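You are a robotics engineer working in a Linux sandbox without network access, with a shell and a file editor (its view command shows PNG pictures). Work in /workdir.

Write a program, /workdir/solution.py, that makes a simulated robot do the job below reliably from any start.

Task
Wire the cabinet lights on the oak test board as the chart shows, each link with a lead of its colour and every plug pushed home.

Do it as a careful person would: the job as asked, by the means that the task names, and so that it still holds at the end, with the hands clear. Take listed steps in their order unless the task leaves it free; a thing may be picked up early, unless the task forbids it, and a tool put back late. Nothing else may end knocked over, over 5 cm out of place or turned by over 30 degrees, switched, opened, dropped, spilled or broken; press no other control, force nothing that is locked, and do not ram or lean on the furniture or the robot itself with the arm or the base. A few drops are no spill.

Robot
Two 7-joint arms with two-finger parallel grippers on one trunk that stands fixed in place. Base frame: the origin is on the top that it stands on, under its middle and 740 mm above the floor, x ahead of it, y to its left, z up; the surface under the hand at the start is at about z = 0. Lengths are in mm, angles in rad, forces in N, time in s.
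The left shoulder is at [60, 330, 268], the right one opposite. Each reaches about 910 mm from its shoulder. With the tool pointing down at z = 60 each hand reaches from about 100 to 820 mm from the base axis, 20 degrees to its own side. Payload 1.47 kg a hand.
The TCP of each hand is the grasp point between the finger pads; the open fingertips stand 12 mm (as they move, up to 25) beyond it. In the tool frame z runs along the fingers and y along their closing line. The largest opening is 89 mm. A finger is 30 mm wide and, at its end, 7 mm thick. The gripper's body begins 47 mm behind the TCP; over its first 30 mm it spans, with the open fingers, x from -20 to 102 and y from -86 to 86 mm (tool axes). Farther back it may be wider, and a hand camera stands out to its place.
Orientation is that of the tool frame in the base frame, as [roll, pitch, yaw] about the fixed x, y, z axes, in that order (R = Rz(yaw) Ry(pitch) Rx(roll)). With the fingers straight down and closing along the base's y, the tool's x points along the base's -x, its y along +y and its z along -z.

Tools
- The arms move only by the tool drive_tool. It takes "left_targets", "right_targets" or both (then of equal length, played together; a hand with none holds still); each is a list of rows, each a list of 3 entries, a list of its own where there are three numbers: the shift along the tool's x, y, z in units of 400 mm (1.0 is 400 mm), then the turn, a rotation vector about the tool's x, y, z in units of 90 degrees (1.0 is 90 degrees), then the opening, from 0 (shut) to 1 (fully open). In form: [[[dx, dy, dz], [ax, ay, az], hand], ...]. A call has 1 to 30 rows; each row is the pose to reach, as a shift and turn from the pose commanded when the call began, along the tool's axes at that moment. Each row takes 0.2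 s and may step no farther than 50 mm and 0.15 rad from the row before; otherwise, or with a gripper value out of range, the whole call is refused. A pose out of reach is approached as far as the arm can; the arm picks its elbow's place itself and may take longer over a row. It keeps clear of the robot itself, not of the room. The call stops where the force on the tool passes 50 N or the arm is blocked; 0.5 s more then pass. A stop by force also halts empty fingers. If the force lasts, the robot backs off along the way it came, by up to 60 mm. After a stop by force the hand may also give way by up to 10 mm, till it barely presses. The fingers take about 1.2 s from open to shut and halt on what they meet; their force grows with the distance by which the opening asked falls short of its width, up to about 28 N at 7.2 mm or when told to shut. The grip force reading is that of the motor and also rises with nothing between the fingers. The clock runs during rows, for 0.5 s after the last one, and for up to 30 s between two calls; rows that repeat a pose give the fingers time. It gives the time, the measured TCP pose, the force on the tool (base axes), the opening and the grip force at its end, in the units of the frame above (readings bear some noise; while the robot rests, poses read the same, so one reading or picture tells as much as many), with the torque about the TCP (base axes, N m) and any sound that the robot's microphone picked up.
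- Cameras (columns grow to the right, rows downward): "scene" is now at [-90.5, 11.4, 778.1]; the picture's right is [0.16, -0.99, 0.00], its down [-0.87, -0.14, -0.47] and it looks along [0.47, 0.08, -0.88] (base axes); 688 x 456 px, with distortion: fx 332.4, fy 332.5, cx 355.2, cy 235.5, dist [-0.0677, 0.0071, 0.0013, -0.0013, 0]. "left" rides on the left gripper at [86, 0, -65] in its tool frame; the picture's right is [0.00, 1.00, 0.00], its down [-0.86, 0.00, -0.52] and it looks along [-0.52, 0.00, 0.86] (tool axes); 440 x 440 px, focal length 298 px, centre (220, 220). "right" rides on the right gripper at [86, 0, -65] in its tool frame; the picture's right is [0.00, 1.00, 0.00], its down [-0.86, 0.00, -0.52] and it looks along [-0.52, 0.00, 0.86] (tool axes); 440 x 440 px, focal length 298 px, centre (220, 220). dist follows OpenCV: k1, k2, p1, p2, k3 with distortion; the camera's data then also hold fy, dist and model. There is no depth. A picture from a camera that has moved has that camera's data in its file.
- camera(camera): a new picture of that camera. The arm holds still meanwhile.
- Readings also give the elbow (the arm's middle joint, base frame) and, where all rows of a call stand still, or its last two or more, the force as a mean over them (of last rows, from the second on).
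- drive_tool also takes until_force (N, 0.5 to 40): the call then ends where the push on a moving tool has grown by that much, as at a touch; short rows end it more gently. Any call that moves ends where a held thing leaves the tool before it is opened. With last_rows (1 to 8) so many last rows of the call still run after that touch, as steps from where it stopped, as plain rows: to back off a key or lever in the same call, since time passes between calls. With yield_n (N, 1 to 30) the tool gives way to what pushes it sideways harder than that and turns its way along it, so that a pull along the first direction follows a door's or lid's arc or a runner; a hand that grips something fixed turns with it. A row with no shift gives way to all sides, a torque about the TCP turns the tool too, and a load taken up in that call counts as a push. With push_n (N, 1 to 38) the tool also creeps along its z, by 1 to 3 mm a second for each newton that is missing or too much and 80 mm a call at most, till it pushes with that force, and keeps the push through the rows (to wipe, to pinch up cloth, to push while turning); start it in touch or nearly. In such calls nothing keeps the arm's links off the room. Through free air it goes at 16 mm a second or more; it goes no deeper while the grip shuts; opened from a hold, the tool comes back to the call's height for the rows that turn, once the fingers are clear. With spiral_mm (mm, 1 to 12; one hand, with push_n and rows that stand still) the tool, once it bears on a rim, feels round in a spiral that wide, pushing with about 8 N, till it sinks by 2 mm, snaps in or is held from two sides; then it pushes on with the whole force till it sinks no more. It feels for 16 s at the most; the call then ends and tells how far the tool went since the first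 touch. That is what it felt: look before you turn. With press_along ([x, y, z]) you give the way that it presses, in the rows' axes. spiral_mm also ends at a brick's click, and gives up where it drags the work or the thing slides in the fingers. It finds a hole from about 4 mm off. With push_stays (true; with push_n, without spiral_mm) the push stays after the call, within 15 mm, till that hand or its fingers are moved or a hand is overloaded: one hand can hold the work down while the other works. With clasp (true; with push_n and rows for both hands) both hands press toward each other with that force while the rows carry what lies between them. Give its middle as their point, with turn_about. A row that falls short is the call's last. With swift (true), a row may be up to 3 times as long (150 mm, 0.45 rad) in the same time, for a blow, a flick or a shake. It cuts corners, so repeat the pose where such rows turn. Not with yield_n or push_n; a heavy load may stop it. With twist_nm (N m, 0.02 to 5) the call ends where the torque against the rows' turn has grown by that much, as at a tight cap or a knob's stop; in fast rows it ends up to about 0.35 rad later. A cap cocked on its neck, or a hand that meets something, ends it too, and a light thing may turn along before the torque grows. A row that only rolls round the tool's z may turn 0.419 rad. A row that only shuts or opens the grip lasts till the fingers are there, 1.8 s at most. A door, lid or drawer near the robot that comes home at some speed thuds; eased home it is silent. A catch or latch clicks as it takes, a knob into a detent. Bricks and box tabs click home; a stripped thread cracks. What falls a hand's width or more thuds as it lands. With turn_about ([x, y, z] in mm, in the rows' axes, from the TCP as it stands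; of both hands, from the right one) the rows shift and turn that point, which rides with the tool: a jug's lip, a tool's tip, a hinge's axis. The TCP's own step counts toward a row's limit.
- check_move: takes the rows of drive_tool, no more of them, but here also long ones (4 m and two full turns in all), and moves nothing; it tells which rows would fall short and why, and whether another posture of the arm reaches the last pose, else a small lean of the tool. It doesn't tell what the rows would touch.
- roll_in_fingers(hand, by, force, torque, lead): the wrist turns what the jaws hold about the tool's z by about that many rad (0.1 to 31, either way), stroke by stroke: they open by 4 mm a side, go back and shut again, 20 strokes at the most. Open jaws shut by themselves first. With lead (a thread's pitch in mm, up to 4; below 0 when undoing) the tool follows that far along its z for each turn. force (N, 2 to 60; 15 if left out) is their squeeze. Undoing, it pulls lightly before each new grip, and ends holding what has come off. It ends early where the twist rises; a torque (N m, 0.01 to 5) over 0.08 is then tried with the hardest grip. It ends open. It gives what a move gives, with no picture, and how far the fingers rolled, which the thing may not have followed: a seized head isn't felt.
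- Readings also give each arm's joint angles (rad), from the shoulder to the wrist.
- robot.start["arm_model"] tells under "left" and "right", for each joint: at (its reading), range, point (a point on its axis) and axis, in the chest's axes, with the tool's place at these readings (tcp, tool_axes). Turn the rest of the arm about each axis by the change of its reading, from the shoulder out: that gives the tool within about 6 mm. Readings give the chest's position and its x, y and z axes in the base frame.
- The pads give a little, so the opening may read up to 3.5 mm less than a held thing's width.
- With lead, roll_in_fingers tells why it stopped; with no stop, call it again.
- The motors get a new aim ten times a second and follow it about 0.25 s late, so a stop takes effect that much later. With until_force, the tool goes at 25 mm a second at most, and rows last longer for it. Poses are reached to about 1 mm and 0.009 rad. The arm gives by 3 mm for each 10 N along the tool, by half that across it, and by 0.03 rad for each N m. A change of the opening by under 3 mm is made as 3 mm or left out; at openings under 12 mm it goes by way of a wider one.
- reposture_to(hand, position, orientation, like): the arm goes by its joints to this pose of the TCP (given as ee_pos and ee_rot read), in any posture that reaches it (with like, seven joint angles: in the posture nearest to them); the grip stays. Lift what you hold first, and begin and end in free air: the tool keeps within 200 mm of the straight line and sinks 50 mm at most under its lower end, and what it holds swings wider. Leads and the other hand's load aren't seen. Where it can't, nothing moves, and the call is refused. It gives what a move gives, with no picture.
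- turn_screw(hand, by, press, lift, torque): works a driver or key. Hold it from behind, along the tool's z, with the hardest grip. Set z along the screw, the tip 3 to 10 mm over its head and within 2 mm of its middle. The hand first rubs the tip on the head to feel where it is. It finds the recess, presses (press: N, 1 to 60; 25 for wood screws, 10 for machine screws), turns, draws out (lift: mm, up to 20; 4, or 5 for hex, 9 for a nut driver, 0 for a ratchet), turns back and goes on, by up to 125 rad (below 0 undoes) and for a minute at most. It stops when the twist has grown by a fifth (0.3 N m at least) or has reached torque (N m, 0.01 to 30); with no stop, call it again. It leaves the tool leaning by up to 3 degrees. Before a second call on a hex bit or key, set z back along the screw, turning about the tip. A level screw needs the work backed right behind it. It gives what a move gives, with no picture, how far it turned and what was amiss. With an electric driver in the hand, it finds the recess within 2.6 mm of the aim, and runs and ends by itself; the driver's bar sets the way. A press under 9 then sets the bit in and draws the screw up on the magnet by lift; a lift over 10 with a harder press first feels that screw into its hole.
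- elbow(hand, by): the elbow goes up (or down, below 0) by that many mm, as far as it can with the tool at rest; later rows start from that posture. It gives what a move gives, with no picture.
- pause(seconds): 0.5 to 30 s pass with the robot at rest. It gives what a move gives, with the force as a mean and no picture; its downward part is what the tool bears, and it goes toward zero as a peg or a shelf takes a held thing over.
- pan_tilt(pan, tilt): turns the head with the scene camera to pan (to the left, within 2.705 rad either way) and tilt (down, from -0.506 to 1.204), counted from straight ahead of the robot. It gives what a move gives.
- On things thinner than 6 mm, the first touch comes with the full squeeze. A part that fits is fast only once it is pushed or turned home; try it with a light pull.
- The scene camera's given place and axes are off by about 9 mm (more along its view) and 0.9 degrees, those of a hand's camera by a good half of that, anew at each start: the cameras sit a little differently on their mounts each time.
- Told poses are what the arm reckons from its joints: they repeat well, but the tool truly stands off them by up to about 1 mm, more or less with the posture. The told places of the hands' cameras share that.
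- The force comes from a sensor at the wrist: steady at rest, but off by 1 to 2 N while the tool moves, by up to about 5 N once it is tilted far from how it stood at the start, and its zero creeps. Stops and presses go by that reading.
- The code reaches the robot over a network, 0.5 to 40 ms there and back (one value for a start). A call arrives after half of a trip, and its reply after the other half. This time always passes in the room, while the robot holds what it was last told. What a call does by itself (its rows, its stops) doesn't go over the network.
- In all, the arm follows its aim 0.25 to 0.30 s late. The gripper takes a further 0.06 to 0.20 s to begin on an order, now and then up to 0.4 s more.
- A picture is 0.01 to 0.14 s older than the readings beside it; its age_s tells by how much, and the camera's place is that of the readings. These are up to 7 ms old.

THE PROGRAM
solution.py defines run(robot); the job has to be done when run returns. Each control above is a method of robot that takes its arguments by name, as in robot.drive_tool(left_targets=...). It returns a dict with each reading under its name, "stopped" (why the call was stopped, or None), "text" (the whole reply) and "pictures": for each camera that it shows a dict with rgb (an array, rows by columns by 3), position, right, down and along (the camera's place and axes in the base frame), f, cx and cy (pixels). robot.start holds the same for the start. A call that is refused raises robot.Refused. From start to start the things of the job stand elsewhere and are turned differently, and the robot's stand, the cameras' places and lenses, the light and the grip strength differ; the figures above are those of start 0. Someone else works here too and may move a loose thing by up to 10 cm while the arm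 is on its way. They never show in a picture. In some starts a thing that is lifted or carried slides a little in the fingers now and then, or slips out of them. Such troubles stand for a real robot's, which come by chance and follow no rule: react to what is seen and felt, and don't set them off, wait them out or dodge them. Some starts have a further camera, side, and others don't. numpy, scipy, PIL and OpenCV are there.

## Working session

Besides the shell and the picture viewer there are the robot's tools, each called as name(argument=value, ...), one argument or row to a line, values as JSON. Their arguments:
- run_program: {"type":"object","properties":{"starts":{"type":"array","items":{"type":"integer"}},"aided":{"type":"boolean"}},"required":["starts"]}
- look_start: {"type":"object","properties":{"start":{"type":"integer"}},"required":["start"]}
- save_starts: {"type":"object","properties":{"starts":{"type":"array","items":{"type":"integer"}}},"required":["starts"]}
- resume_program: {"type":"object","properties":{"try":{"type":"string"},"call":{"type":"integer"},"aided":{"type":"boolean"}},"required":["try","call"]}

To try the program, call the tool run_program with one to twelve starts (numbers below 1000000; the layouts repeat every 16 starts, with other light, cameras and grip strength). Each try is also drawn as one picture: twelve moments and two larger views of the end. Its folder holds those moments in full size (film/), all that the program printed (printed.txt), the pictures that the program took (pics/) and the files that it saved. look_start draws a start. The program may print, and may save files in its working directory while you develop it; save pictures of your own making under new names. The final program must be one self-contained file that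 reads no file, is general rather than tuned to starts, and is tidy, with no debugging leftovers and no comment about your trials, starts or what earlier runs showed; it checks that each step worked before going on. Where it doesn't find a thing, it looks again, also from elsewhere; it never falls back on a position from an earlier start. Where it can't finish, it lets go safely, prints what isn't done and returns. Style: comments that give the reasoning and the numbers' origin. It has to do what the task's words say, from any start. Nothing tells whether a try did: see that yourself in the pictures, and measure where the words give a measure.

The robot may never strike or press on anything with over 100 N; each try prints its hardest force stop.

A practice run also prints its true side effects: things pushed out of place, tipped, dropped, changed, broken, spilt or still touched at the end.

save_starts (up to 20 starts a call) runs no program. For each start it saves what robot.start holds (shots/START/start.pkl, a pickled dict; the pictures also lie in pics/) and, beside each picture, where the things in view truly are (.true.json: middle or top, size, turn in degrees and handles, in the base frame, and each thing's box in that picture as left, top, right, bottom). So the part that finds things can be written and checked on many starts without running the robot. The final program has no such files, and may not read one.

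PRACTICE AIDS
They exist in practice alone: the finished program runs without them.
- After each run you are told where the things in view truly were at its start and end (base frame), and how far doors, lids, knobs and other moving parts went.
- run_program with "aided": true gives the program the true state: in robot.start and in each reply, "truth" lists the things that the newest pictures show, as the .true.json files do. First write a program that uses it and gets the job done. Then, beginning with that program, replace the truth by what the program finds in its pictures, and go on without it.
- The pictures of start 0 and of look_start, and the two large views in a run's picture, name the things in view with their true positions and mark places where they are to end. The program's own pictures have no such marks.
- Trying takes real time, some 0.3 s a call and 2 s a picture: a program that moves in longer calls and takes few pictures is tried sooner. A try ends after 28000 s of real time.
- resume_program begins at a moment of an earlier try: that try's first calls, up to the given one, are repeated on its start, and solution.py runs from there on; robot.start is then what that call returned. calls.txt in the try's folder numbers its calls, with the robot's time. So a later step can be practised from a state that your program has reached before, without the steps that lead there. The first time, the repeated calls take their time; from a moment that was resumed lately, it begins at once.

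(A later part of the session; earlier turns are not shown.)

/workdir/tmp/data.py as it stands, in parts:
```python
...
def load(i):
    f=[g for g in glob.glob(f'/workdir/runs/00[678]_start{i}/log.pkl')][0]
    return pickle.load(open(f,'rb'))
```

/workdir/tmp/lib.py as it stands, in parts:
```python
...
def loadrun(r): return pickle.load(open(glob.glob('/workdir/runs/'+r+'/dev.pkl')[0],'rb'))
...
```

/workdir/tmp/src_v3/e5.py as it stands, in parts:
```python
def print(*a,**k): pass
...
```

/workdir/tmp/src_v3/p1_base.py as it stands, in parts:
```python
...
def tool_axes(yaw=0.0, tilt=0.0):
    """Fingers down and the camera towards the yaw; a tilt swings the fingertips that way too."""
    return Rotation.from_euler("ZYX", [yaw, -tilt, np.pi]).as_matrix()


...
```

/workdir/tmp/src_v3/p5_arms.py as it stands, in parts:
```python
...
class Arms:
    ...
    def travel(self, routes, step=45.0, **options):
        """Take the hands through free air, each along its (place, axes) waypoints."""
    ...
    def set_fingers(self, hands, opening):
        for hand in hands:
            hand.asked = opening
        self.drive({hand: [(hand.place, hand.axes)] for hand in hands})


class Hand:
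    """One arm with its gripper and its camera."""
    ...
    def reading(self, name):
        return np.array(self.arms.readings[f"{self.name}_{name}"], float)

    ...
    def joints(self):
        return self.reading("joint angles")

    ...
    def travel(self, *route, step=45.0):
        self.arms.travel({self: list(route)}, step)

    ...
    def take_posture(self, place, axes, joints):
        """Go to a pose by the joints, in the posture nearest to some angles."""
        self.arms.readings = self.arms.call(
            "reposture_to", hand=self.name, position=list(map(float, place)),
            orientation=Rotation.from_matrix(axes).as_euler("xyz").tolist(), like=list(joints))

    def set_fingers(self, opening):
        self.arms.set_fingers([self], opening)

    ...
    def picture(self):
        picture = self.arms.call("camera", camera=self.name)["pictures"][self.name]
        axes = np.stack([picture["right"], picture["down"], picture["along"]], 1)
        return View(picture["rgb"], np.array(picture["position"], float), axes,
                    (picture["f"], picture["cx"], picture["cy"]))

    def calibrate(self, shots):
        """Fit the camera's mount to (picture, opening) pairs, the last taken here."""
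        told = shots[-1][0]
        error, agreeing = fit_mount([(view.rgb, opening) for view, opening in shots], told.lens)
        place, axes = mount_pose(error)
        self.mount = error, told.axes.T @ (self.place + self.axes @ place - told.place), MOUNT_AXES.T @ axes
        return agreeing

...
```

resume_program(
  try="015_start31",
  call=295,
  aided=true,
)

```text
start 31: the program ran to its end; ended at 443 s after 40 calls; force stops 0; side effects: none; picture: runs/016_start31/film.png
truly, at the start (base frame, mm): yellow lead middle [278.0, 374.0, 3.0]; yellow plug middle [400.0, 356.0, 7.0], turned -112.0 degrees; yellow plug middle [377.0, 300.0, 7.0], turned -112.0 degrees; red lead middle [216.0, 172.0, 4.0]; red plug middle [327.0, 221.0, 7.0], turned -79.0 degrees; red plug middle [338.0, 164.0, 7.0], turned -83.0 degrees; red lead middle [322.0, 146.0, 3.0]; red plug middle [442.0, 160.0, 7.0], turned -98.0 degrees; red plug middle [434.0, 101.0, 7.0], turned -98.0 degrees; black lead middle [305.0, -90.0, 4.0]; black plug middle [399.0, -1.0, 6.0], turned -55.0 degrees; black plug middle [417.0, -60.0, 6.0], turned -59.0 degrees; black lead middle [278.0, -96.0, 5.0]; black plug middle [404.0, -106.0, 7.0], turned -107.0 degrees; black plug middle [377.0, -165.0, 6.0], turned -117.0 degrees; black lead middle [328.0, -370.0, 3.0]
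truly, at the end (base frame, mm): yellow lead middle [374.0, 326.0, 19.0]; yellow plug middle [478.0, 440.0, 36.0], turned -90.0 degrees; yellow plug middle [478.0, 211.0, 36.0], turned -91.0 degrees; red lead middle [331.0, 302.0, 12.0]; red plug middle [476.0, 305.0, 37.0], turned -90.0 degrees; red plug middle [377.0, 188.0, 6.0], turned -128.0 degrees; red lead middle [322.0, 146.0, 3.0]; red plug middle [442.0, 160.0, 7.0], turned -98.0 degrees; red plug middle [434.0, 101.0, 7.0], turned -98.0 degrees; black lead middle [343.0, -27.0, 10.0]; black plug middle [478.0, 35.0, 36.0], turned -90.0 degrees; black plug middle [437.0, -108.0, 6.0], turned -88.0 degrees; black lead middle [291.0, -89.0, 4.0]; black plug middle [398.0, -146.0, 7.0], turned -133.0 degrees; black plug middle [378.0, -169.0, 6.0], turned -116.0 degrees; black lead middle [340.0, -366.0, 11.0]
 5  right real 0.7
    black plug [476.  35.  36.] -90.0 90
right grip 0.19101123595505617 [438.2, 35.0, 55.9] F [-0.5, -0.2, -0.1] op 16.8 0.1 None t 421.0
right go [434.   34.6  55.4] -> [434.1, 34.7, 55.7] [3.117, 0.021, -0.002] F [-0.7, 0.0, -0.1] op 16.8 0.0 stop None t 421.8 real 0.5
right grip 0 [434.0, 34.6, 54.6] F [-0.5, 0.4, -0.4] op 3.1 28.1 None t 423.2
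pic 6  right real 0.7
    black plug [476.  35.  36.] -90.0 90
right grip 0.19101123595505617 [434.0, 34.6, 55.4] F [-0.5, -0.1, -0.3] op 17.2 0.0 None t 424.5
right go [438.   34.6  55.4] -> [438.2, 34.5, 55.0] [3.117, 0.022, -0.002] F [-0.7, -0.3, -0.7] op 17.2 0.0 stop None t 425.3 real 0.5
right grip 0 [438.3, 34.6, 54.8] F [-0.5, -0.2, -0.5] op 6.1 26.9 None t 426.9
right rel [440.1, 35.4, 54.1] [3.115, 0.034, 0.002] F [-1.3, -0.7, -0.2] [0.05, -0.03, -0.03] op 6.1 t 429.4 ['heard: snap', "stopped in row 8 (right hand): the force on the tool changed by as much as was asked; the commanded pose now lies on the row's line, as far along as t"] ['stopped in row 8 (right hand)', 'truth', 'pictures']
pic 7  right real 0.7
    black plug [478.  35.  36.] -91.0 91
right rel [440.2, 35.2, 53.8] [3.11, 0.037, 0.007] F [-13.8, -2.2, 2.7] [-0.01, 0.06, -0.09] op 6.1 t 431.6 [] ['pictures']
pic 8  right real 0.7
    black plug [478.  35.  36.] -90.0 91
right rel [440.7, 36.5, 52.1] [3.105, 0.052, 0.013] F [-26.3, -5.0, 6.2] [-0.08, 0.25, -0.13] op 6.1 t 433.9 [] ['pictures']
pic 9  right real 1.2
    black plug [478.  35.  35.] -92.0 94
right rel [441.0, 36.8, 51.0] [3.103, 0.059, 0.016] F [-29.5, -4.4, 4.6] [-0.06, 0.36, -0.12] op 6.1 t 436.5 [] ['pictures']
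pic 10  right real 0.7
    black plug [478.  36.  34.] -92.0 95
right rel [441.0, 36.8, 50.9] [3.105, 0.057, 0.014] F [-26.3, -3.5, 3.6] [-0.03, 0.36, -0.12] op 6.1 t 437.4 [] ['pictures']
right rel [440.9, 36.7, 51.0] [3.107, 0.054, 0.014] F [-23.1, -2.4, 2.4] [-0.02, 0.33, -0.07] op 6.1 t 438.2 [] ['pictures']
right rel [440.8, 36.4, 51.4] [3.108, 0.049, 0.014] F [-20.5, -2.2, 3.4] [-0.01, 0.28, -0.05] op 6.1 t 439.0 [] ['pictures']
right rel [440.6, 36.1, 51.5] [3.112, 0.045, 0.013] F [-17.0, -1.9, 2.0] [-0.01, 0.22, -0.05] op 6.1 t 439.8 [] ['pictures']
right grip 0.25842696629213485 [440.5, 35.7, 52.0] F [-0.5, 0.2, -0.8] op 22.9 0.0 None t 441.8
right go [430.   34.6 115. ] -> [440.1, 32.9, 117.5] [3.126, 0.002, -0.009] F [-0.8, -0.2, -0.5] op 22.9 0.1 stop None t 442.8 real 0.7
pic 11  right real 0.8
    black plug [478.  35.  36.] -90.0 91
```

```bash
cd /workdir && head -30 runs/016_start31/printed.txt | cut -c1-170; ls runs/016_start31/pics | tail -24 | tr '\n' ' '; python3 - <<'E'
import cv2,glob,numpy as np
fs=sorted(glob.glob('/workdir/runs/016_start31/pics/*right.png'))[-12:]
T=[cv2.resize(cv2.imread(f)[40:300,110:330],None,fx=1.2,fy=1.2) for f in fs]
cv2.imwrite('/workdir/tmp/a.png',np.vstack([np.hstack(T[:6]),np.hstack(T[6:])]))
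E
```

```text
[475.5  34.6  55.4]
pic 0  right real 0.8
    black plug [476.  35.  36.] -90.0 89
right grip 0.19101123595505617 [475.4, 34.9, 55.6] F [-1.8, 0.7, 0.2] op 17.2 0.0 None t 407.9
pic 1  right real 0.7
    black plug [476.  35.  36.] -90.0 89
right go [448.   34.6  55.4] -> [448.2, 34.4, 55.2] [3.117, 0.021, -0.002] F [-0.6, -0.4, -0.9] op 17.2 0.1 stop None t 409.1 real 0.7
right grip 0 [448.0, 34.3, 54.7] F [-0.4, -0.1, -0.5] op 12.8 27.5 None t 410.3
pic 2  right real 1.1
    black plug [476.  35.  36.] -89.0 89
right grip 0.19101123595505617 [448.0, 34.3, 54.7] F [-0.7, -0.2, -0.5] op 17.2 0.1 None t 411.3
right go [444.   34.6  55.4] -> [444.1, 35.1, 55.8] [3.117, 0.023, 0.007] F [-0.5, -0.1, -0.5] op 17.2 0.0 stop None t 412.1 real 0.6
right grip 0 [444.2, 35.2, 55.7] F [-0.2, 0.0, -0.2] op 7.6 27.6 None t 413.5
pic 3  right real 0.7
    black plug [476.  35.  36.] -91.0 90
right grip 0.19101123595505617 [444.2, 35.2, 55.7] F [-0.4, -0.1, -0.3] op 17.2 0.0 None t 414.6
right go [441.   34.6  55.4] -> [440.4, 33.9, 55.4] [3.126, 0.023, -0.002] F [-0.5, -0.2, -0.5] op 17.2 0.0 stop None t 415.4 real 0.5
right grip 0 [440.3, 33.9, 55.3] F [-0.5, 0.2, -0.4] op 6.7 27.4 None t 416.6
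pic 4  right real 0.7
    black plug [476.  34.  36.] -89.0 90
right grip 0.19101123595505617 [440.3, 34.0, 55.3] F [-0.5, 0.0, -0.4] op 16.8 0.1 None t 417.8
right go [438.   34.6  55.4] -> [438.3, 34.8, 55.1] [3.117, 0.021, -0.002] F [-0.6, -0.3, -0.4] op 16.8 0.1 stop None t 418.6 real 0.6
right grip 0 [438.4, 34.9, 55.0] F [-0.4, -0.2, -0.2] op 6.1 26.5 None t 420.0
pic 5  right real 0.7
    black plug [476.  35.  36.] -90.0 90
right grip 0.19101123595505617 [438.2, 35.0, 55.9] F [-0.5, -0.2, -0.1] op 16.8 0.1 None t 421.0
right go [434.   34.6  55.4] -> [434.1, 34.7, 55.7] [3.117, 0.021, -0.002] F [-0.7, 0.0, -0.1] op 16.8 0.0 stop None t 421.8 real 0.5
right grip 0 [434.0, 34.6, 54.6] F [-0.5, 0.4, -0.4] op 3.1 28.1 None t 423.2
pic 6  right real 0.7
    black plug [476.  35.  36.] -90.0 90
336_right.json 336_right.png 338_right.json 338_right.png 342_right.json 342_right.png 346_right.json 346_right.png 350_right.json 350_right.png 354_right.json 354_right.png 358_right.json 358_right.png 363_right.json 363_right.png 365_right.json 365_right.png 368_right.json 368_right.png 370_right.json 370_right.png 377_right.json 377_right.png 
```

View /workdir/tmp/a.png

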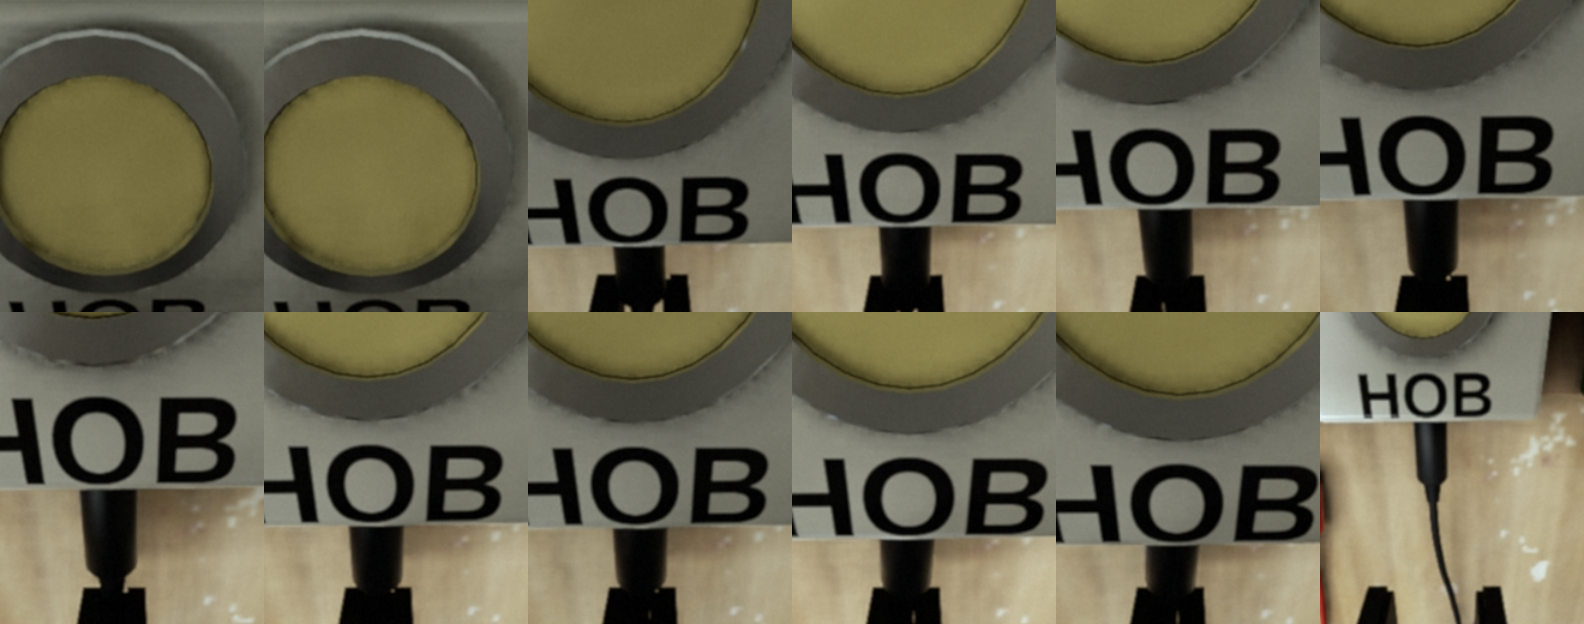

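```bash
cd /workdir && cat > tmp/th.py <<'E'
exec(open('/workdir/tmp/lib.py').read().split("if __name__")[0])
D=loadrun(sys.argv[1]); y=float(sys.argv[2]); x0=float(sys.argv[3])
last=None
for k,d in enumerate(D['views']):
    for t in d['truth'] or []:
        if 'plug' in t['name'] and abs(t['centre'][1]-y)<12 and t['centre'][0]>x0 and t['centre'][2]>20:
            cur=(tuple(np.round(t['centre'],1)),t['yaw'],t['tilt'])
            if cur!=last: print(k,d['t'],t['name'],*cur)
            last=cur
E
python3 tmp/th.py 015_start20 -269 400; ls runs/015_start20; tail -5 runs/015_start20/printed.txt; grep -h heard runs/012_start15/dev.txt | grep pop | cut -c1-250
```

```text
73 463.0 black plug (np.float64(428.0), np.float64(-268.0), np.float64(36.0)) -90.0 89
76 493.8 black plug (np.float64(428.0), np.float64(-268.0), np.float64(36.0)) -90.0 90
88 629.3 black plug (np.float64(424.0), np.float64(-268.0), np.float64(36.0)) -91.0 91
106 771.3 black plug (np.float64(424.0), np.float64(-268.0), np.float64(36.0)) -90.0 91
calls.txt
dev.pkl
dev.txt
film
film.png
pics
printed.txt
solution.py
Setback: SPLITTER 2: a hand didn't arrive (stopped in row 6 (right hand): the force on the tool changed by as much as was asked; the commanded pose now lies on the row's line, as far along as the tool got).
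Setback: a hand didn't arrive (stopped in row 2 (right hand): the force on the tool passed its limit at 54 N (the readings are from after the stop); the commanded pose is now the measured one).
Setback: SPLITTER 2: something lies over the plug.
All links are plugged as the chart shows.
plugged 12 surveys 27 t 771 real 1782
[  341]   #224 7  l [320.5, 258.8, 329.8] F[-0.4, 0.0, -0.4] op88.8 r [318.3, -209.7, 329.4] F[0.6, 0.6, 0.5] op88.8  ['heard: pop']
```

```bash
cd /workdir && grep -B5 thud runs/015_start31/dev.txt | cut -c1-170; sed -n '1,3p' runs/015_start31/printed.txt
```

```text
[ 1001]   #599 3  r [449.9, -137.8, 55.4] F[-0.4, 0.8, -1.0] op12.8 el [-292]  
[ 1002]   #600 3 {'until_force': 7.0} r [410.5, -138.2, 80.7] F[-0.8, 0.8, -1.2] op12.8 el [-302]  
[ 1005]   #601 5 {'until_force': 7.0} r [408.3, -138.0, 37.2] F[-1.0, 0.7, -0.6] op12.8 el [-294]  
[ 1008]   #602 6 {'until_force': 3.0} r [408.3, -138.0, 25.3] F[-0.5, 1.1, 0.2] op12.8 el [-290]  
[ 1010]   #603 1  r [408.2, -138.0, 25.3] F[-1.0, 0.9, -0.2] op22.5 el [-290]  
[ 1010]   #604 4  r [407.9, -138.4, 115.1] F[-0.4, 0.9, -0.7] op22.5 el [-309]  ['heard: thud']
--
[ 1053]   #619 3  r [445.1, -137.7, 60.0] F[-0.7, 0.9, -0.5] op12.0 el [-289]  
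[ 1054]   #620 3 {'until_force': 7.0} r [410.5, -137.8, 80.2] F[-0.8, 0.9, -0.8] op12.0 el [-298]  
[ 1056]   #621 6 {'until_force': 7.0} r [388.2, -122.2, 37.0] F[-0.8, 1.0, -0.5] op12.0 el [-292]  
[ 1060]   #622 6 {'until_force': 3.0} r [388.4, -123.2, 25.3] F[-0.8, 0.9, -0.6] op12.0 el [-287]  
[ 1062]   #623 1  r [388.4, -123.2, 25.3] F[-0.8, 0.9, -0.2] op22.9 el [-287]  
[ 1063]   #624 4  r [387.8, -123.0, 114.7] F[-0.6, 1.0, -0.7] op22.9 el [-309]  ['heard: thud']
--
[ 1132]   #657 3  r [450.7, -93.3, 54.8] F[-0.6, 0.5, -0.2] op12.8 el [-283]  
[ 1133]   #658 3 {'until_force': 7.0} r [410.0, -93.3, 79.5] F[-0.8, 0.6, -0.5] op12.8 el [-292]  
[ 1136]   #659 7 {'until_force': 7.0} r [363.7, -92.8, 37.5] F[-0.9, 0.7, -0.3] op12.8 el [-288]  
[ 1140]   #660 6 {'until_force': 3.0} r [364.0, -92.9, 25.2] F[-0.6, 0.9, 0.2] op12.8 el [-285]  
[ 1142]   #661 1  r [363.9, -92.9, 25.3] F[-0.8, 1.0, 0.0] op22.5 el [-285]  
[ 1143]   #662 4  r [363.5, -93.0, 114.7] F[-0.9, 0.6, -0.3] op22.5 el [-307]  ['heard: thud']
--
[ 1232]   #700 6 {'until_force': 3.0} r [339.2, -105.7, 25.1] F[-1.0, 1.0, 0.3] op12.0 el [-290] stopped in row 6 (right hand): touch 
[ 1234]   #701 1  r [339.2, -105.7, 25.1] F[-1.0, 0.7, 0.2] op22.9 el [-290]  
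[ 1235]   #702 4  r [338.5, -106.0, 114.8] F[-0.8, 0.8, -0.8] op22.9 el [-316]  
[ 1237] LAID [345.6, -106.0]
[ 1237] PRINT Setback: SPLITTER 2: the plug didn't snap in.
[ 1237]   #703 7  l [332.3, 251.6, 340.2] F[0.2, 0.9, 1.1] op88.8 r [330.1, -199.0, 340.2] F[-0.8, 0.9, -0.2] op88.8 el [363, -368]  ['heard: thud']
--
[ 1783]   #986 3  r [449.7, -93.4, 54.7] F[-0.7, 1.0, -0.5] op12.8 el [-310]  
[ 1784]   #987 3 {'until_force': 7.0} r [410.7, -94.3, 79.7] F[-0.7, 1.3, -0.7] op12.8 el [-305]  
[ 1786]   #988 7 {'until_force': 7.0} r [363.3, -93.4, 36.7] F[-0.8, 1.2, 0.0] op12.8 el [-301]  
[ 1791]   #989 6 {'until_force': 3.0} r [364.5, -93.9, 25.1] F[-0.5, 1.3, -0.3] op12.8 el [-302] stopped in row 6 (right hand): touch 
[ 1793]   #990 1  r [364.5, -93.9, 25.2] F[-0.6, 0.8, -0.1] op22.5 el [-301]  
[ 1794]   #991 4  r [364.6, -94.2, 114.8] F[-0.7, 1.5, -0.2] op22.5 el [-295]  ['heard: thud']
Setback: HOB IN: the plug didn't snap in.
Setback: SPLITTER 1: the plug didn't snap in.
Setback: SPLITTER 1: the plug didn't snap in.
```

```bash
cd /workdir && cat src/p[1-6]_*.py > solution.py && cat >> solution.py <<'E'
def run(robot):
    j=Job(robot); out=[]
    for x,y,z,tilt in ((270,180,250,0.3),(320,200,250,0.5),(300,280,250,0.5)):
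        poses={h:(np.array([x,h.side*y,z],float),tool_axes(np.pi,tilt)) for h in j.hands}
        for hand in j.hands:
            if hand.joints[6] > 0: hand.take_posture(*poses[hand], CAMERA_BACK); out.append('RP')
        j.arms.travel({h:[p] for h,p in poses.items()})
        shots = {hand: [] for hand in j.hands}
        for opening in (27.0, 53.0, Hand.WIDEST):
            j.arms.set_fingers(j.hands, opening)
            for hand in j.hands: shots[hand].append((hand.picture(), hand.opening))
        a=[round(h.calibrate(shots[h]),2) for h in j.hands]
        print(int(j.hands[1].reading('elbow')[1]),a,np.round(j.hands[1].mount[0][:3],1),np.round(j.hands[1].mount[0][3:6]*1000),*out)
E
```

```text
(no output)
```

run_program(
  starts=[17,28,31,26,7,13],
  aided=true,
)

```text
start 17: the program ran to its end; ended at 19 s after 30 calls; force stops 0; side effects: none; picture: runs/017_start17/film.png
truly, at the start (base frame, mm): yellow lead middle [284.0, 321.0, 3.0]; yellow plug middle [400.0, 279.0, 7.0], turned -124.0 degrees; yellow plug middle [367.0, 229.0, 7.0], turned -124.0 degrees; red lead middle [233.0, 53.0, 3.0]; red plug middle [338.0, 113.0, 7.0], turned -74.0 degrees; red plug middle [355.0, 55.0, 7.0], turned -74.0 degrees; red lead middle [298.0, -58.0, 3.0]; red plug middle [404.0, 2.0, 7.0], turned -75.0 degrees; red plug middle [420.0, -56.0, 7.0], turned -75.0 degrees; black lead middle [272.0, -145.0, 4.0]; black plug middle [391.0, -110.0, 7.0], turned -88.0 degrees; black plug middle [391.0, -168.0, 7.0], turned -89.0 degrees; black lead middle [268.0, -207.0, 4.0]; black plug middle [391.0, -215.0, 6.0], turned -104.0 degrees; black plug middle [375.0, -268.0, 7.0], turned -110.0 degrees; black lead middle [259.0, -388.0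, 3.0]
truly, at the end (base frame, mm): yellow lead middle [284.0, 321.0, 3.0]; yellow plug middle [400.0, 279.0, 7.0], turned -124.0 degrees; yellow plug middle [367.0, 229.0, 7.0], turned -124.0 degrees; red lead middle [233.0, 53.0, 3.0]; red plug middle [338.0, 113.0, 7.0], turned -74.0 degrees; red plug middle [355.0, 55.0, 7.0], turned -74.0 degrees; red lead middle [298.0, -58.0, 3.0]; red plug middle [404.0, 2.0, 7.0], turned -75.0 degrees; red plug middle [420.0, -56.0, 7.0], turned -75.0 degrees; black lead middle [272.0, -145.0, 4.0]; black plug middle [391.0, -110.0, 7.0], turned -88.0 degrees; black plug middle [391.0, -168.0, 7.0], turned -89.0 degrees; black lead middle [268.0, -207.0, 4.0]; black plug middle [391.0, -215.0, 6.0], turned -104.0 degrees; black plug middle [375.0, -268.0, 7.0], turned -110.0 degrees; black lead middle [259.0, -388.0, 3.0]
-497 [np.float64(0.94), np.float64(0.89)] [ 1.7 -1.2  6.2] [4. 2. 3.]
-441 [np.float64(0.94), np.float64(0.89)] [ 1.9 -1.1  6.2] [2. 2. 3.]
-494 [np.float64(0.96), np.float64(0.94)] [ 1.8 -1.2  6.4] [2. 2. 3.]

start 28: the program ran to its end; ended at 19 s after 30 calls; force stops 0; side effects: none; picture: runs/017_start28/film.png
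truly, at the start (base frame, mm): yellow lead middle [211.0, 229.0, 3.0]; yellow plug middle [331.0, 256.0, 7.0], turned -91.0 degrees; yellow plug middle [329.0, 196.0, 7.0], turned -91.0 degrees; red lead middle [283.0, 101.0, 4.0]; red plug middle [390.0, 157.0, 6.0], turned -77.0 degrees; red plug middle [405.0, 99.0, 6.0], turned -76.0 degrees; red lead middle [228.0, 63.0, 3.0]; red plug middle [345.0, 34.0, 7.0], turned -118.0 degrees; red plug middle [319.0, -19.0, 7.0], turned -118.0 degrees; black lead middle [267.0, -105.0, 3.0]; black plug middle [393.0, -106.0, 7.0], turned -100.0 degrees; black plug middle [377.0, -138.0, 7.0], turned -92.0 degrees; black lead middle [282.0, -186.0, 4.0]; black plug middle [400.0, -223.0, 6.0], turned -121.0 degrees; black plug middle [368.0, -274.0, 6.0], turned -122.0 degrees; black lead middle [308.0, -452.0, 3.0]
truly, at the end (base frame, mm): yellow lead middle [211.0, 229.0, 3.0]; yellow plug middle [331.0, 256.0, 7.0], turned -91.0 degrees; yellow plug middle [329.0, 196.0, 7.0], turned -91.0 degrees; red lead middle [283.0, 101.0, 4.0]; red plug middle [390.0, 157.0, 6.0], turned -77.0 degrees; red plug middle [405.0, 99.0, 6.0], turned -76.0 degrees; red lead middle [228.0, 63.0, 3.0]; red plug middle [345.0, 34.0, 7.0], turned -118.0 degrees; red plug middle [319.0, -19.0, 7.0], turned -118.0 degrees; black lead middle [267.0, -105.0, 3.0]; black plug middle [393.0, -106.0, 7.0], turned -100.0 degrees; black plug middle [377.0, -138.0, 7.0], turned -92.0 degrees; black lead middle [282.0, -186.0, 4.0]; black plug middle [400.0, -223.0, 6.0], turned -121.0 degrees; black plug middle [368.0, -274.0, 6.0], turned -122.0 degrees; black lead middle [308.0, -452.0, 3.0]
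-484 [np.float64(0.92), np.float64(0.88)] [ 5.5  2.4 -2.8] [9. 5. 5.]
-422 [np.float64(0.91), np.float64(0.87)] [ 5.2  2.7 -3.2] [13.  2.  4.]
-480 [np.float64(0.92), np.float64(0.93)] [ 5.7  2.6 -2.6] [5. 3. 5.]

start 31: the program ran to its end; ended at 19 s after 30 calls; force stops 0; side effects: none; picture: runs/017_start31/film.png
truly, at the start (base frame, mm): yellow lead middle [278.0, 374.0, 3.0]; yellow plug middle [400.0, 356.0, 7.0], turned -112.0 degrees; yellow plug middle [377.0, 300.0, 7.0], turned -112.0 degrees; red lead middle [216.0, 172.0, 4.0]; red plug middle [327.0, 221.0, 7.0], turned -79.0 degrees; red plug middle [338.0, 164.0, 7.0], turned -83.0 degrees; red lead middle [322.0, 146.0, 3.0]; red plug middle [442.0, 160.0, 7.0], turned -98.0 degrees; red plug middle [434.0, 101.0, 7.0], turned -98.0 degrees; black lead middle [305.0, -90.0, 4.0]; black plug middle [399.0, -1.0, 6.0], turned -55.0 degrees; black plug middle [417.0, -60.0, 6.0], turned -59.0 degrees; black lead middle [278.0, -96.0, 5.0]; black plug middle [404.0, -106.0, 7.0], turned -107.0 degrees; black plug middle [377.0, -165.0, 6.0], turned -117.0 degrees; black lead middle [328.0, -370.0, 3.0]
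truly, at the end (base frame, mm): yellow lead middle [278.0, 374.0, 3.0]; yellow plug middle [400.0, 356.0, 7.0], turned -112.0 degrees; yellow plug middle [377.0, 300.0, 7.0], turned -112.0 degrees; red lead middle [216.0, 172.0, 4.0]; red plug middle [327.0, 221.0, 7.0], turned -79.0 degrees; red plug middle [338.0, 164.0, 7.0], turned -83.0 degrees; red lead middle [322.0, 146.0, 3.0]; red plug middle [442.0, 160.0, 7.0], turned -98.0 degrees; red plug middle [434.0, 101.0, 7.0], turned -98.0 degrees; black lead middle [305.0, -90.0, 4.0]; black plug middle [399.0, -1.0, 6.0], turned -55.0 degrees; black plug middle [417.0, -60.0, 6.0], turned -59.0 degrees; black lead middle [278.0, -96.0, 5.0]; black plug middle [404.0, -106.0, 7.0], turned -107.0 degrees; black plug middle [377.0, -165.0, 6.0], turned -117.0 degrees; black lead middle [328.0, -370.0, 3.0]
-492 [np.float64(0.98), np.float64(0.88)] [-4.9  5.3 11.3] [ 5. -4.  1.]
-431 [np.float64(0.97), np.float64(0.84)] [-4.9  4.9 11.9] [ 1. -1.  0.]
-489 [np.float64(0.98), np.float64(0.9)] [-5.   5.3 11.9] [ 1. -4.  1.]

start 26: the program ran to its end; ended at 18 s after 30 calls; force stops 0; side effects: none; picture: runs/017_start26/film.png
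truly, at the start (base frame, mm): yellow lead middle [332.0, 289.0, 3.0]; yellow plug middle [445.0, 240.0, 7.0], turned -128.0 degrees; yellow plug middle [409.0, 192.0, 7.0], turned -128.0 degrees; red lead middle [315.0, 81.0, 3.0]; red plug middle [427.0, 128.0, 7.0], turned -82.0 degrees; red plug middle [436.0, 69.0, 7.0], turned -82.0 degrees; red lead middle [345.0, -81.0, 3.0]; red plug middle [439.0, -4.0, 7.0], turned -65.0 degrees; red plug middle [465.0, -58.0, 7.0], turned -65.0 degrees; black lead middle [309.0, -181.0, 3.0]; black plug middle [417.0, -121.0, 7.0], turned -75.0 degrees; black plug middle [432.0, -179.0, 7.0], turned -75.0 degrees; black lead middle [334.0, -311.0, 4.0]; black plug middle [428.0, -232.0, 6.0], turned -64.0 degrees; black plug middle [455.0, -285.0, 6.0], turned -61.0 degrees; black lead middle [311.0, -332.0, 6.0]
truly, at the end (base frame, mm): yellow lead middle [332.0, 289.0, 3.0]; yellow plug middle [445.0, 240.0, 7.0], turned -128.0 degrees; yellow plug middle [409.0, 192.0, 7.0], turned -128.0 degrees; red lead middle [315.0, 81.0, 3.0]; red plug middle [427.0, 128.0, 7.0], turned -82.0 degrees; red plug middle [436.0, 69.0, 7.0], turned -82.0 degrees; red lead middle [345.0, -81.0, 3.0]; red plug middle [439.0, -4.0, 7.0], turned -65.0 degrees; red plug middle [465.0, -58.0, 7.0], turned -65.0 degrees; black lead middle [309.0, -181.0, 3.0]; black plug middle [417.0, -121.0, 7.0], turned -75.0 degrees; black plug middle [432.0, -179.0, 7.0], turned -75.0 degrees; black lead middle [334.0, -311.0, 4.0]; black plug middle [428.0, -232.0, 6.0], turned -64.0 degrees; black plug middle [455.0, -285.0, 6.0], turned -61.0 degrees; black lead middle [311.0, -332.0, 6.0]
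-499 [np.float64(0.97), np.float64(0.9)] [-6.5 -0.5 11.1] [ 6. -4.  2.]
-443 [np.float64(0.98), np.float64(0.91)] [-6.6 -0.4 10.7] [ 9. -5.  2.]
-498 [np.float64(0.9), np.float64(0.83)] [-6.6 -1.3 11.1] [ 7.  2. -1.]

start 7: the program ran to its end; ended at 20 s after 30 calls; force stops 0; side effects: none; picture: runs/017_start7/film.png
truly, at the start (base frame, mm): yellow lead middle [288.0, 390.0, 3.0]; yellow plug middle [393.0, 454.0, 7.0], turned -73.0 degrees; yellow plug middle [411.0, 396.0, 7.0], turned -73.0 degrees; red lead middle [311.0, 262.0, 3.0]; red plug middle [433.0, 265.0, 7.0], turned -103.0 degrees; red plug middle [419.0, 206.0, 7.0], turned -103.0 degrees; red lead middle [271.0, 141.0, 3.0]; red plug middle [391.0, 158.0, 7.0], turned -96.0 degrees; red plug middle [385.0, 99.0, 7.0], turned -96.0 degrees; black lead middle [275.0, -20.0, 4.0]; black plug middle [378.0, 49.0, 7.0], turned -70.0 degrees; black plug middle [396.0, -5.0, 7.0], turned -70.0 degrees; black lead middle [315.0, -64.0, 4.0]; black plug middle [438.0, -59.0, 6.0], turned -100.0 degrees; black plug middle [425.0, -117.0, 6.0], turned -102.0 degrees; black lead middle [280.0, -235.0, 3.0]
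truly, at the end (base frame, mm): yellow lead middle [288.0, 390.0, 3.0]; yellow plug middle [393.0, 454.0, 7.0], turned -73.0 degrees; yellow plug middle [411.0, 396.0, 7.0], turned -73.0 degrees; red lead middle [311.0, 262.0, 3.0]; red plug middle [433.0, 265.0, 7.0], turned -103.0 degrees; red plug middle [419.0, 206.0, 7.0], turned -103.0 degrees; red lead middle [271.0, 141.0, 3.0]; red plug middle [391.0, 158.0, 7.0], turned -96.0 degrees; red plug middle [385.0, 99.0, 7.0], turned -96.0 degrees; black lead middle [275.0, -20.0, 4.0]; black plug middle [378.0, 49.0, 7.0], turned -70.0 degrees; black plug middle [396.0, -5.0, 7.0], turned -70.0 degrees; black lead middle [315.0, -64.0, 4.0]; black plug middle [438.0, -59.0, 6.0], turned -100.0 degrees; black plug middle [425.0, -117.0, 6.0], turned -102.0 degrees; black lead middle [280.0, -235.0, 3.0]
-403 [np.float64(0.92), np.float64(0.93)] [ 8.1 -1.8  1.3] [ 4. -8. -3.]
-355 [np.float64(0.96), np.float64(0.86)] [ 7.9 -2.2  1.2] [ 6. -4. -3.]
-382 [np.float64(0.98), np.float64(0.94)] [ 8.2 -1.8  2. ] [-2. -7. -3.]

start 13: the program ran to its end; ended at 19 s after 30 calls; force stops 0; side effects: none; picture: runs/017_start13/film.png
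truly, at the start (base frame, mm): yellow lead middle [323.0, 404.0, 3.0]; yellow plug middle [432.0, 462.0, 7.0], turned -76.0 degrees; yellow plug middle [446.0, 404.0, 7.0], turned -76.0 degrees; red lead middle [276.0, 212.0, 4.0]; red plug middle [376.0, 274.0, 7.0], turned -74.0 degrees; red plug middle [398.0, 226.0, 7.0], turned -73.0 degrees; red lead middle [339.0, 193.0, 3.0]; red plug middle [458.0, 180.0, 7.0], turned -107.0 degrees; red plug middle [440.0, 125.0, 7.0], turned -111.0 degrees; black lead middle [243.0, 50.0, 3.0]; black plug middle [364.0, 70.0, 7.0], turned -95.0 degrees; black plug middle [359.0, 11.0, 7.0], turned -95.0 degrees; black lead middle [315.0, -118.0, 3.0]; black plug middle [419.0, -51.0, 7.0], turned -71.0 degrees; black plug middle [438.0, -108.0, 7.0], turned -71.0 degrees; black lead middle [283.0, -222.0, 3.0]
truly, at the end (base frame, mm): yellow lead middle [323.0, 404.0, 3.0]; yellow plug middle [432.0, 462.0, 7.0], turned -76.0 degrees; yellow plug middle [446.0, 404.0, 7.0], turned -76.0 degrees; red lead middle [276.0, 212.0, 4.0]; red plug middle [376.0, 274.0, 7.0], turned -74.0 degrees; red plug middle [398.0, 226.0, 7.0], turned -73.0 degrees; red lead middle [339.0, 193.0, 3.0]; red plug middle [458.0, 180.0, 7.0], turned -107.0 degrees; red plug middle [440.0, 125.0, 7.0], turned -111.0 degrees; black lead middle [243.0, 50.0, 3.0]; black plug middle [364.0, 70.0, 7.0], turned -95.0 degrees; black plug middle [359.0, 11.0, 7.0], turned -95.0 degrees; black lead middle [315.0, -118.0, 3.0]; black plug middle [419.0, -51.0, 7.0], turned -71.0 degrees; black plug middle [438.0, -108.0, 7.0], turned -71.0 degrees; black lead middle [283.0, -222.0, 3.0]
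-382 [np.float64(0.93), np.float64(0.96)] [-2.   0.5 -5.4] [ -6. -15.  -2.]
-342 [np.float64(0.97), np.float64(0.98)] [-1.6  0.4 -5.3] [ -9. -14.  -3.]
-364 [np.float64(0.99), np.float64(0.99)] [-1.7  0.4 -5.8] [ -5. -14.  -2.]
```

```bash
cd /workdir && python3 - <<'E'
import pickle,glob,re,numpy as np
s=pickle.load(open(glob.glob('/workdir/shots/*/start.pkl')[0],'rb'))
m=s['arm_model']['right']
for k,v in m.items():
    if k=='joints':
        for j in v: print(j)
    else: print(k,v)
rows=[]
for f in glob.glob('/workdir/runs/01[45]_*/dev.txt'):
    for l in open(f):
        mm=re.search(r' el \[([^\]]*)\]',l)
        if not mm or float(l[1:6])<30: continue
        els=[int(x) for x in mm.group(1).split(',')]
        for (h,p),e in zip(re.findall(r' ([lr]) \[([^\]]*)\] F',l),els):
            if h=='r': rows.append([*map(float,p.split(',')),-e])
R=np.array(rows)
look=R[(R[:,2]>160)&(R[:,2]<180)]
d=np.hypot(look[:,0]-60,look[:,1]+330)
for r,dd in sorted(zip(look.tolist(),d),key=lambda t:t[1])[:25]: print(np.round(r),round(dd))
E
grep -c "isn't where" runs/01[2-5]_*/dev.txt | grep -v ':0'; grep -h PRINT runs/014*/dev.txt | cut -c15-100 | sed 's/Setback: [A-Z0-9 ]*: //' | sort | uniq -c
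```

```text
at [-1.03707, -0.34627, 0.76917, 2.20784, 0.25517, 1.19764, 2.7461]
range [[-3.05433, 3.05433], [-2.02458, 2.05949], [-3.05433, 3.05433], [-0.05236, 3.15905], [-3.05433, 3.05433], [-1.65806, 3.10669], [-3.05433, 3.05433]]
point [[60.0, -330.0, 0.0], [60.0, -330.0, 0.0], [9.4, -244.4, 275.6], [58.9, -256.4, 288.4], [386.3, -371.0, 233.8], [386.3, -371.0, 233.8], [456.6, -400.2, 136.9]]
axis [[0.0, 0.0, 1.0], [0.8609, 0.5087, 0.0], [-0.1727, 0.2922, 0.9406], [0.2858, 0.9288, -0.2361], [0.8605, -0.3571, -0.3634], [0.383, 0.9238, -0.001], [0.0007, -0.0014, -1.0]]
slides [False, False, False, False, False, False, False]
tcp [456.7, -400.4, -12.9]
tool_axes [[-1.0, -0.0025, -0.0007], [-0.0025, 1.0, -0.0014], [0.0007, -0.0014, -1.0]]
[ 200. -266.  170.  443.] 153
[ 201. -266.  169.  438.] 154
[ 226. -348.  170.  403.] 167
[ 228. -348.  169.  393.] 169
[ 228. -348.  169.  418.] 169
[ 230. -349.  170.  397.] 171
[ 219. -396.  170.  553.] 172
[ 232. -349.  170.  387.] 173
[ 222. -260.  170.  394.] 176
[ 143. -170.  169.  469.] 180
[ 239. -354.  170.  549.] 181
[ 178. -193.  170.  467.] 181
[ 174. -186.  169.  474.] 184
[ 229. -253.  170.  404.] 185
[ 243. -296.  170.  415.] 186
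[ 240. -377.  170.  489.] 186
[ 224. -241.  170.  434.] 187
[ 245. -296.  170.  409.] 188
[ 179. -184.  170.  464.] 188
[ 230. -414.  170.  449.] 190
[ 175. -178.  170.  466.] 190
[ 148. -161.  170.  469.] 190
[ 251. -316.  170.  402.] 191
[ 251. -317.  170.  400.] 191
[ 250. -295.  170.  401.] 193
```

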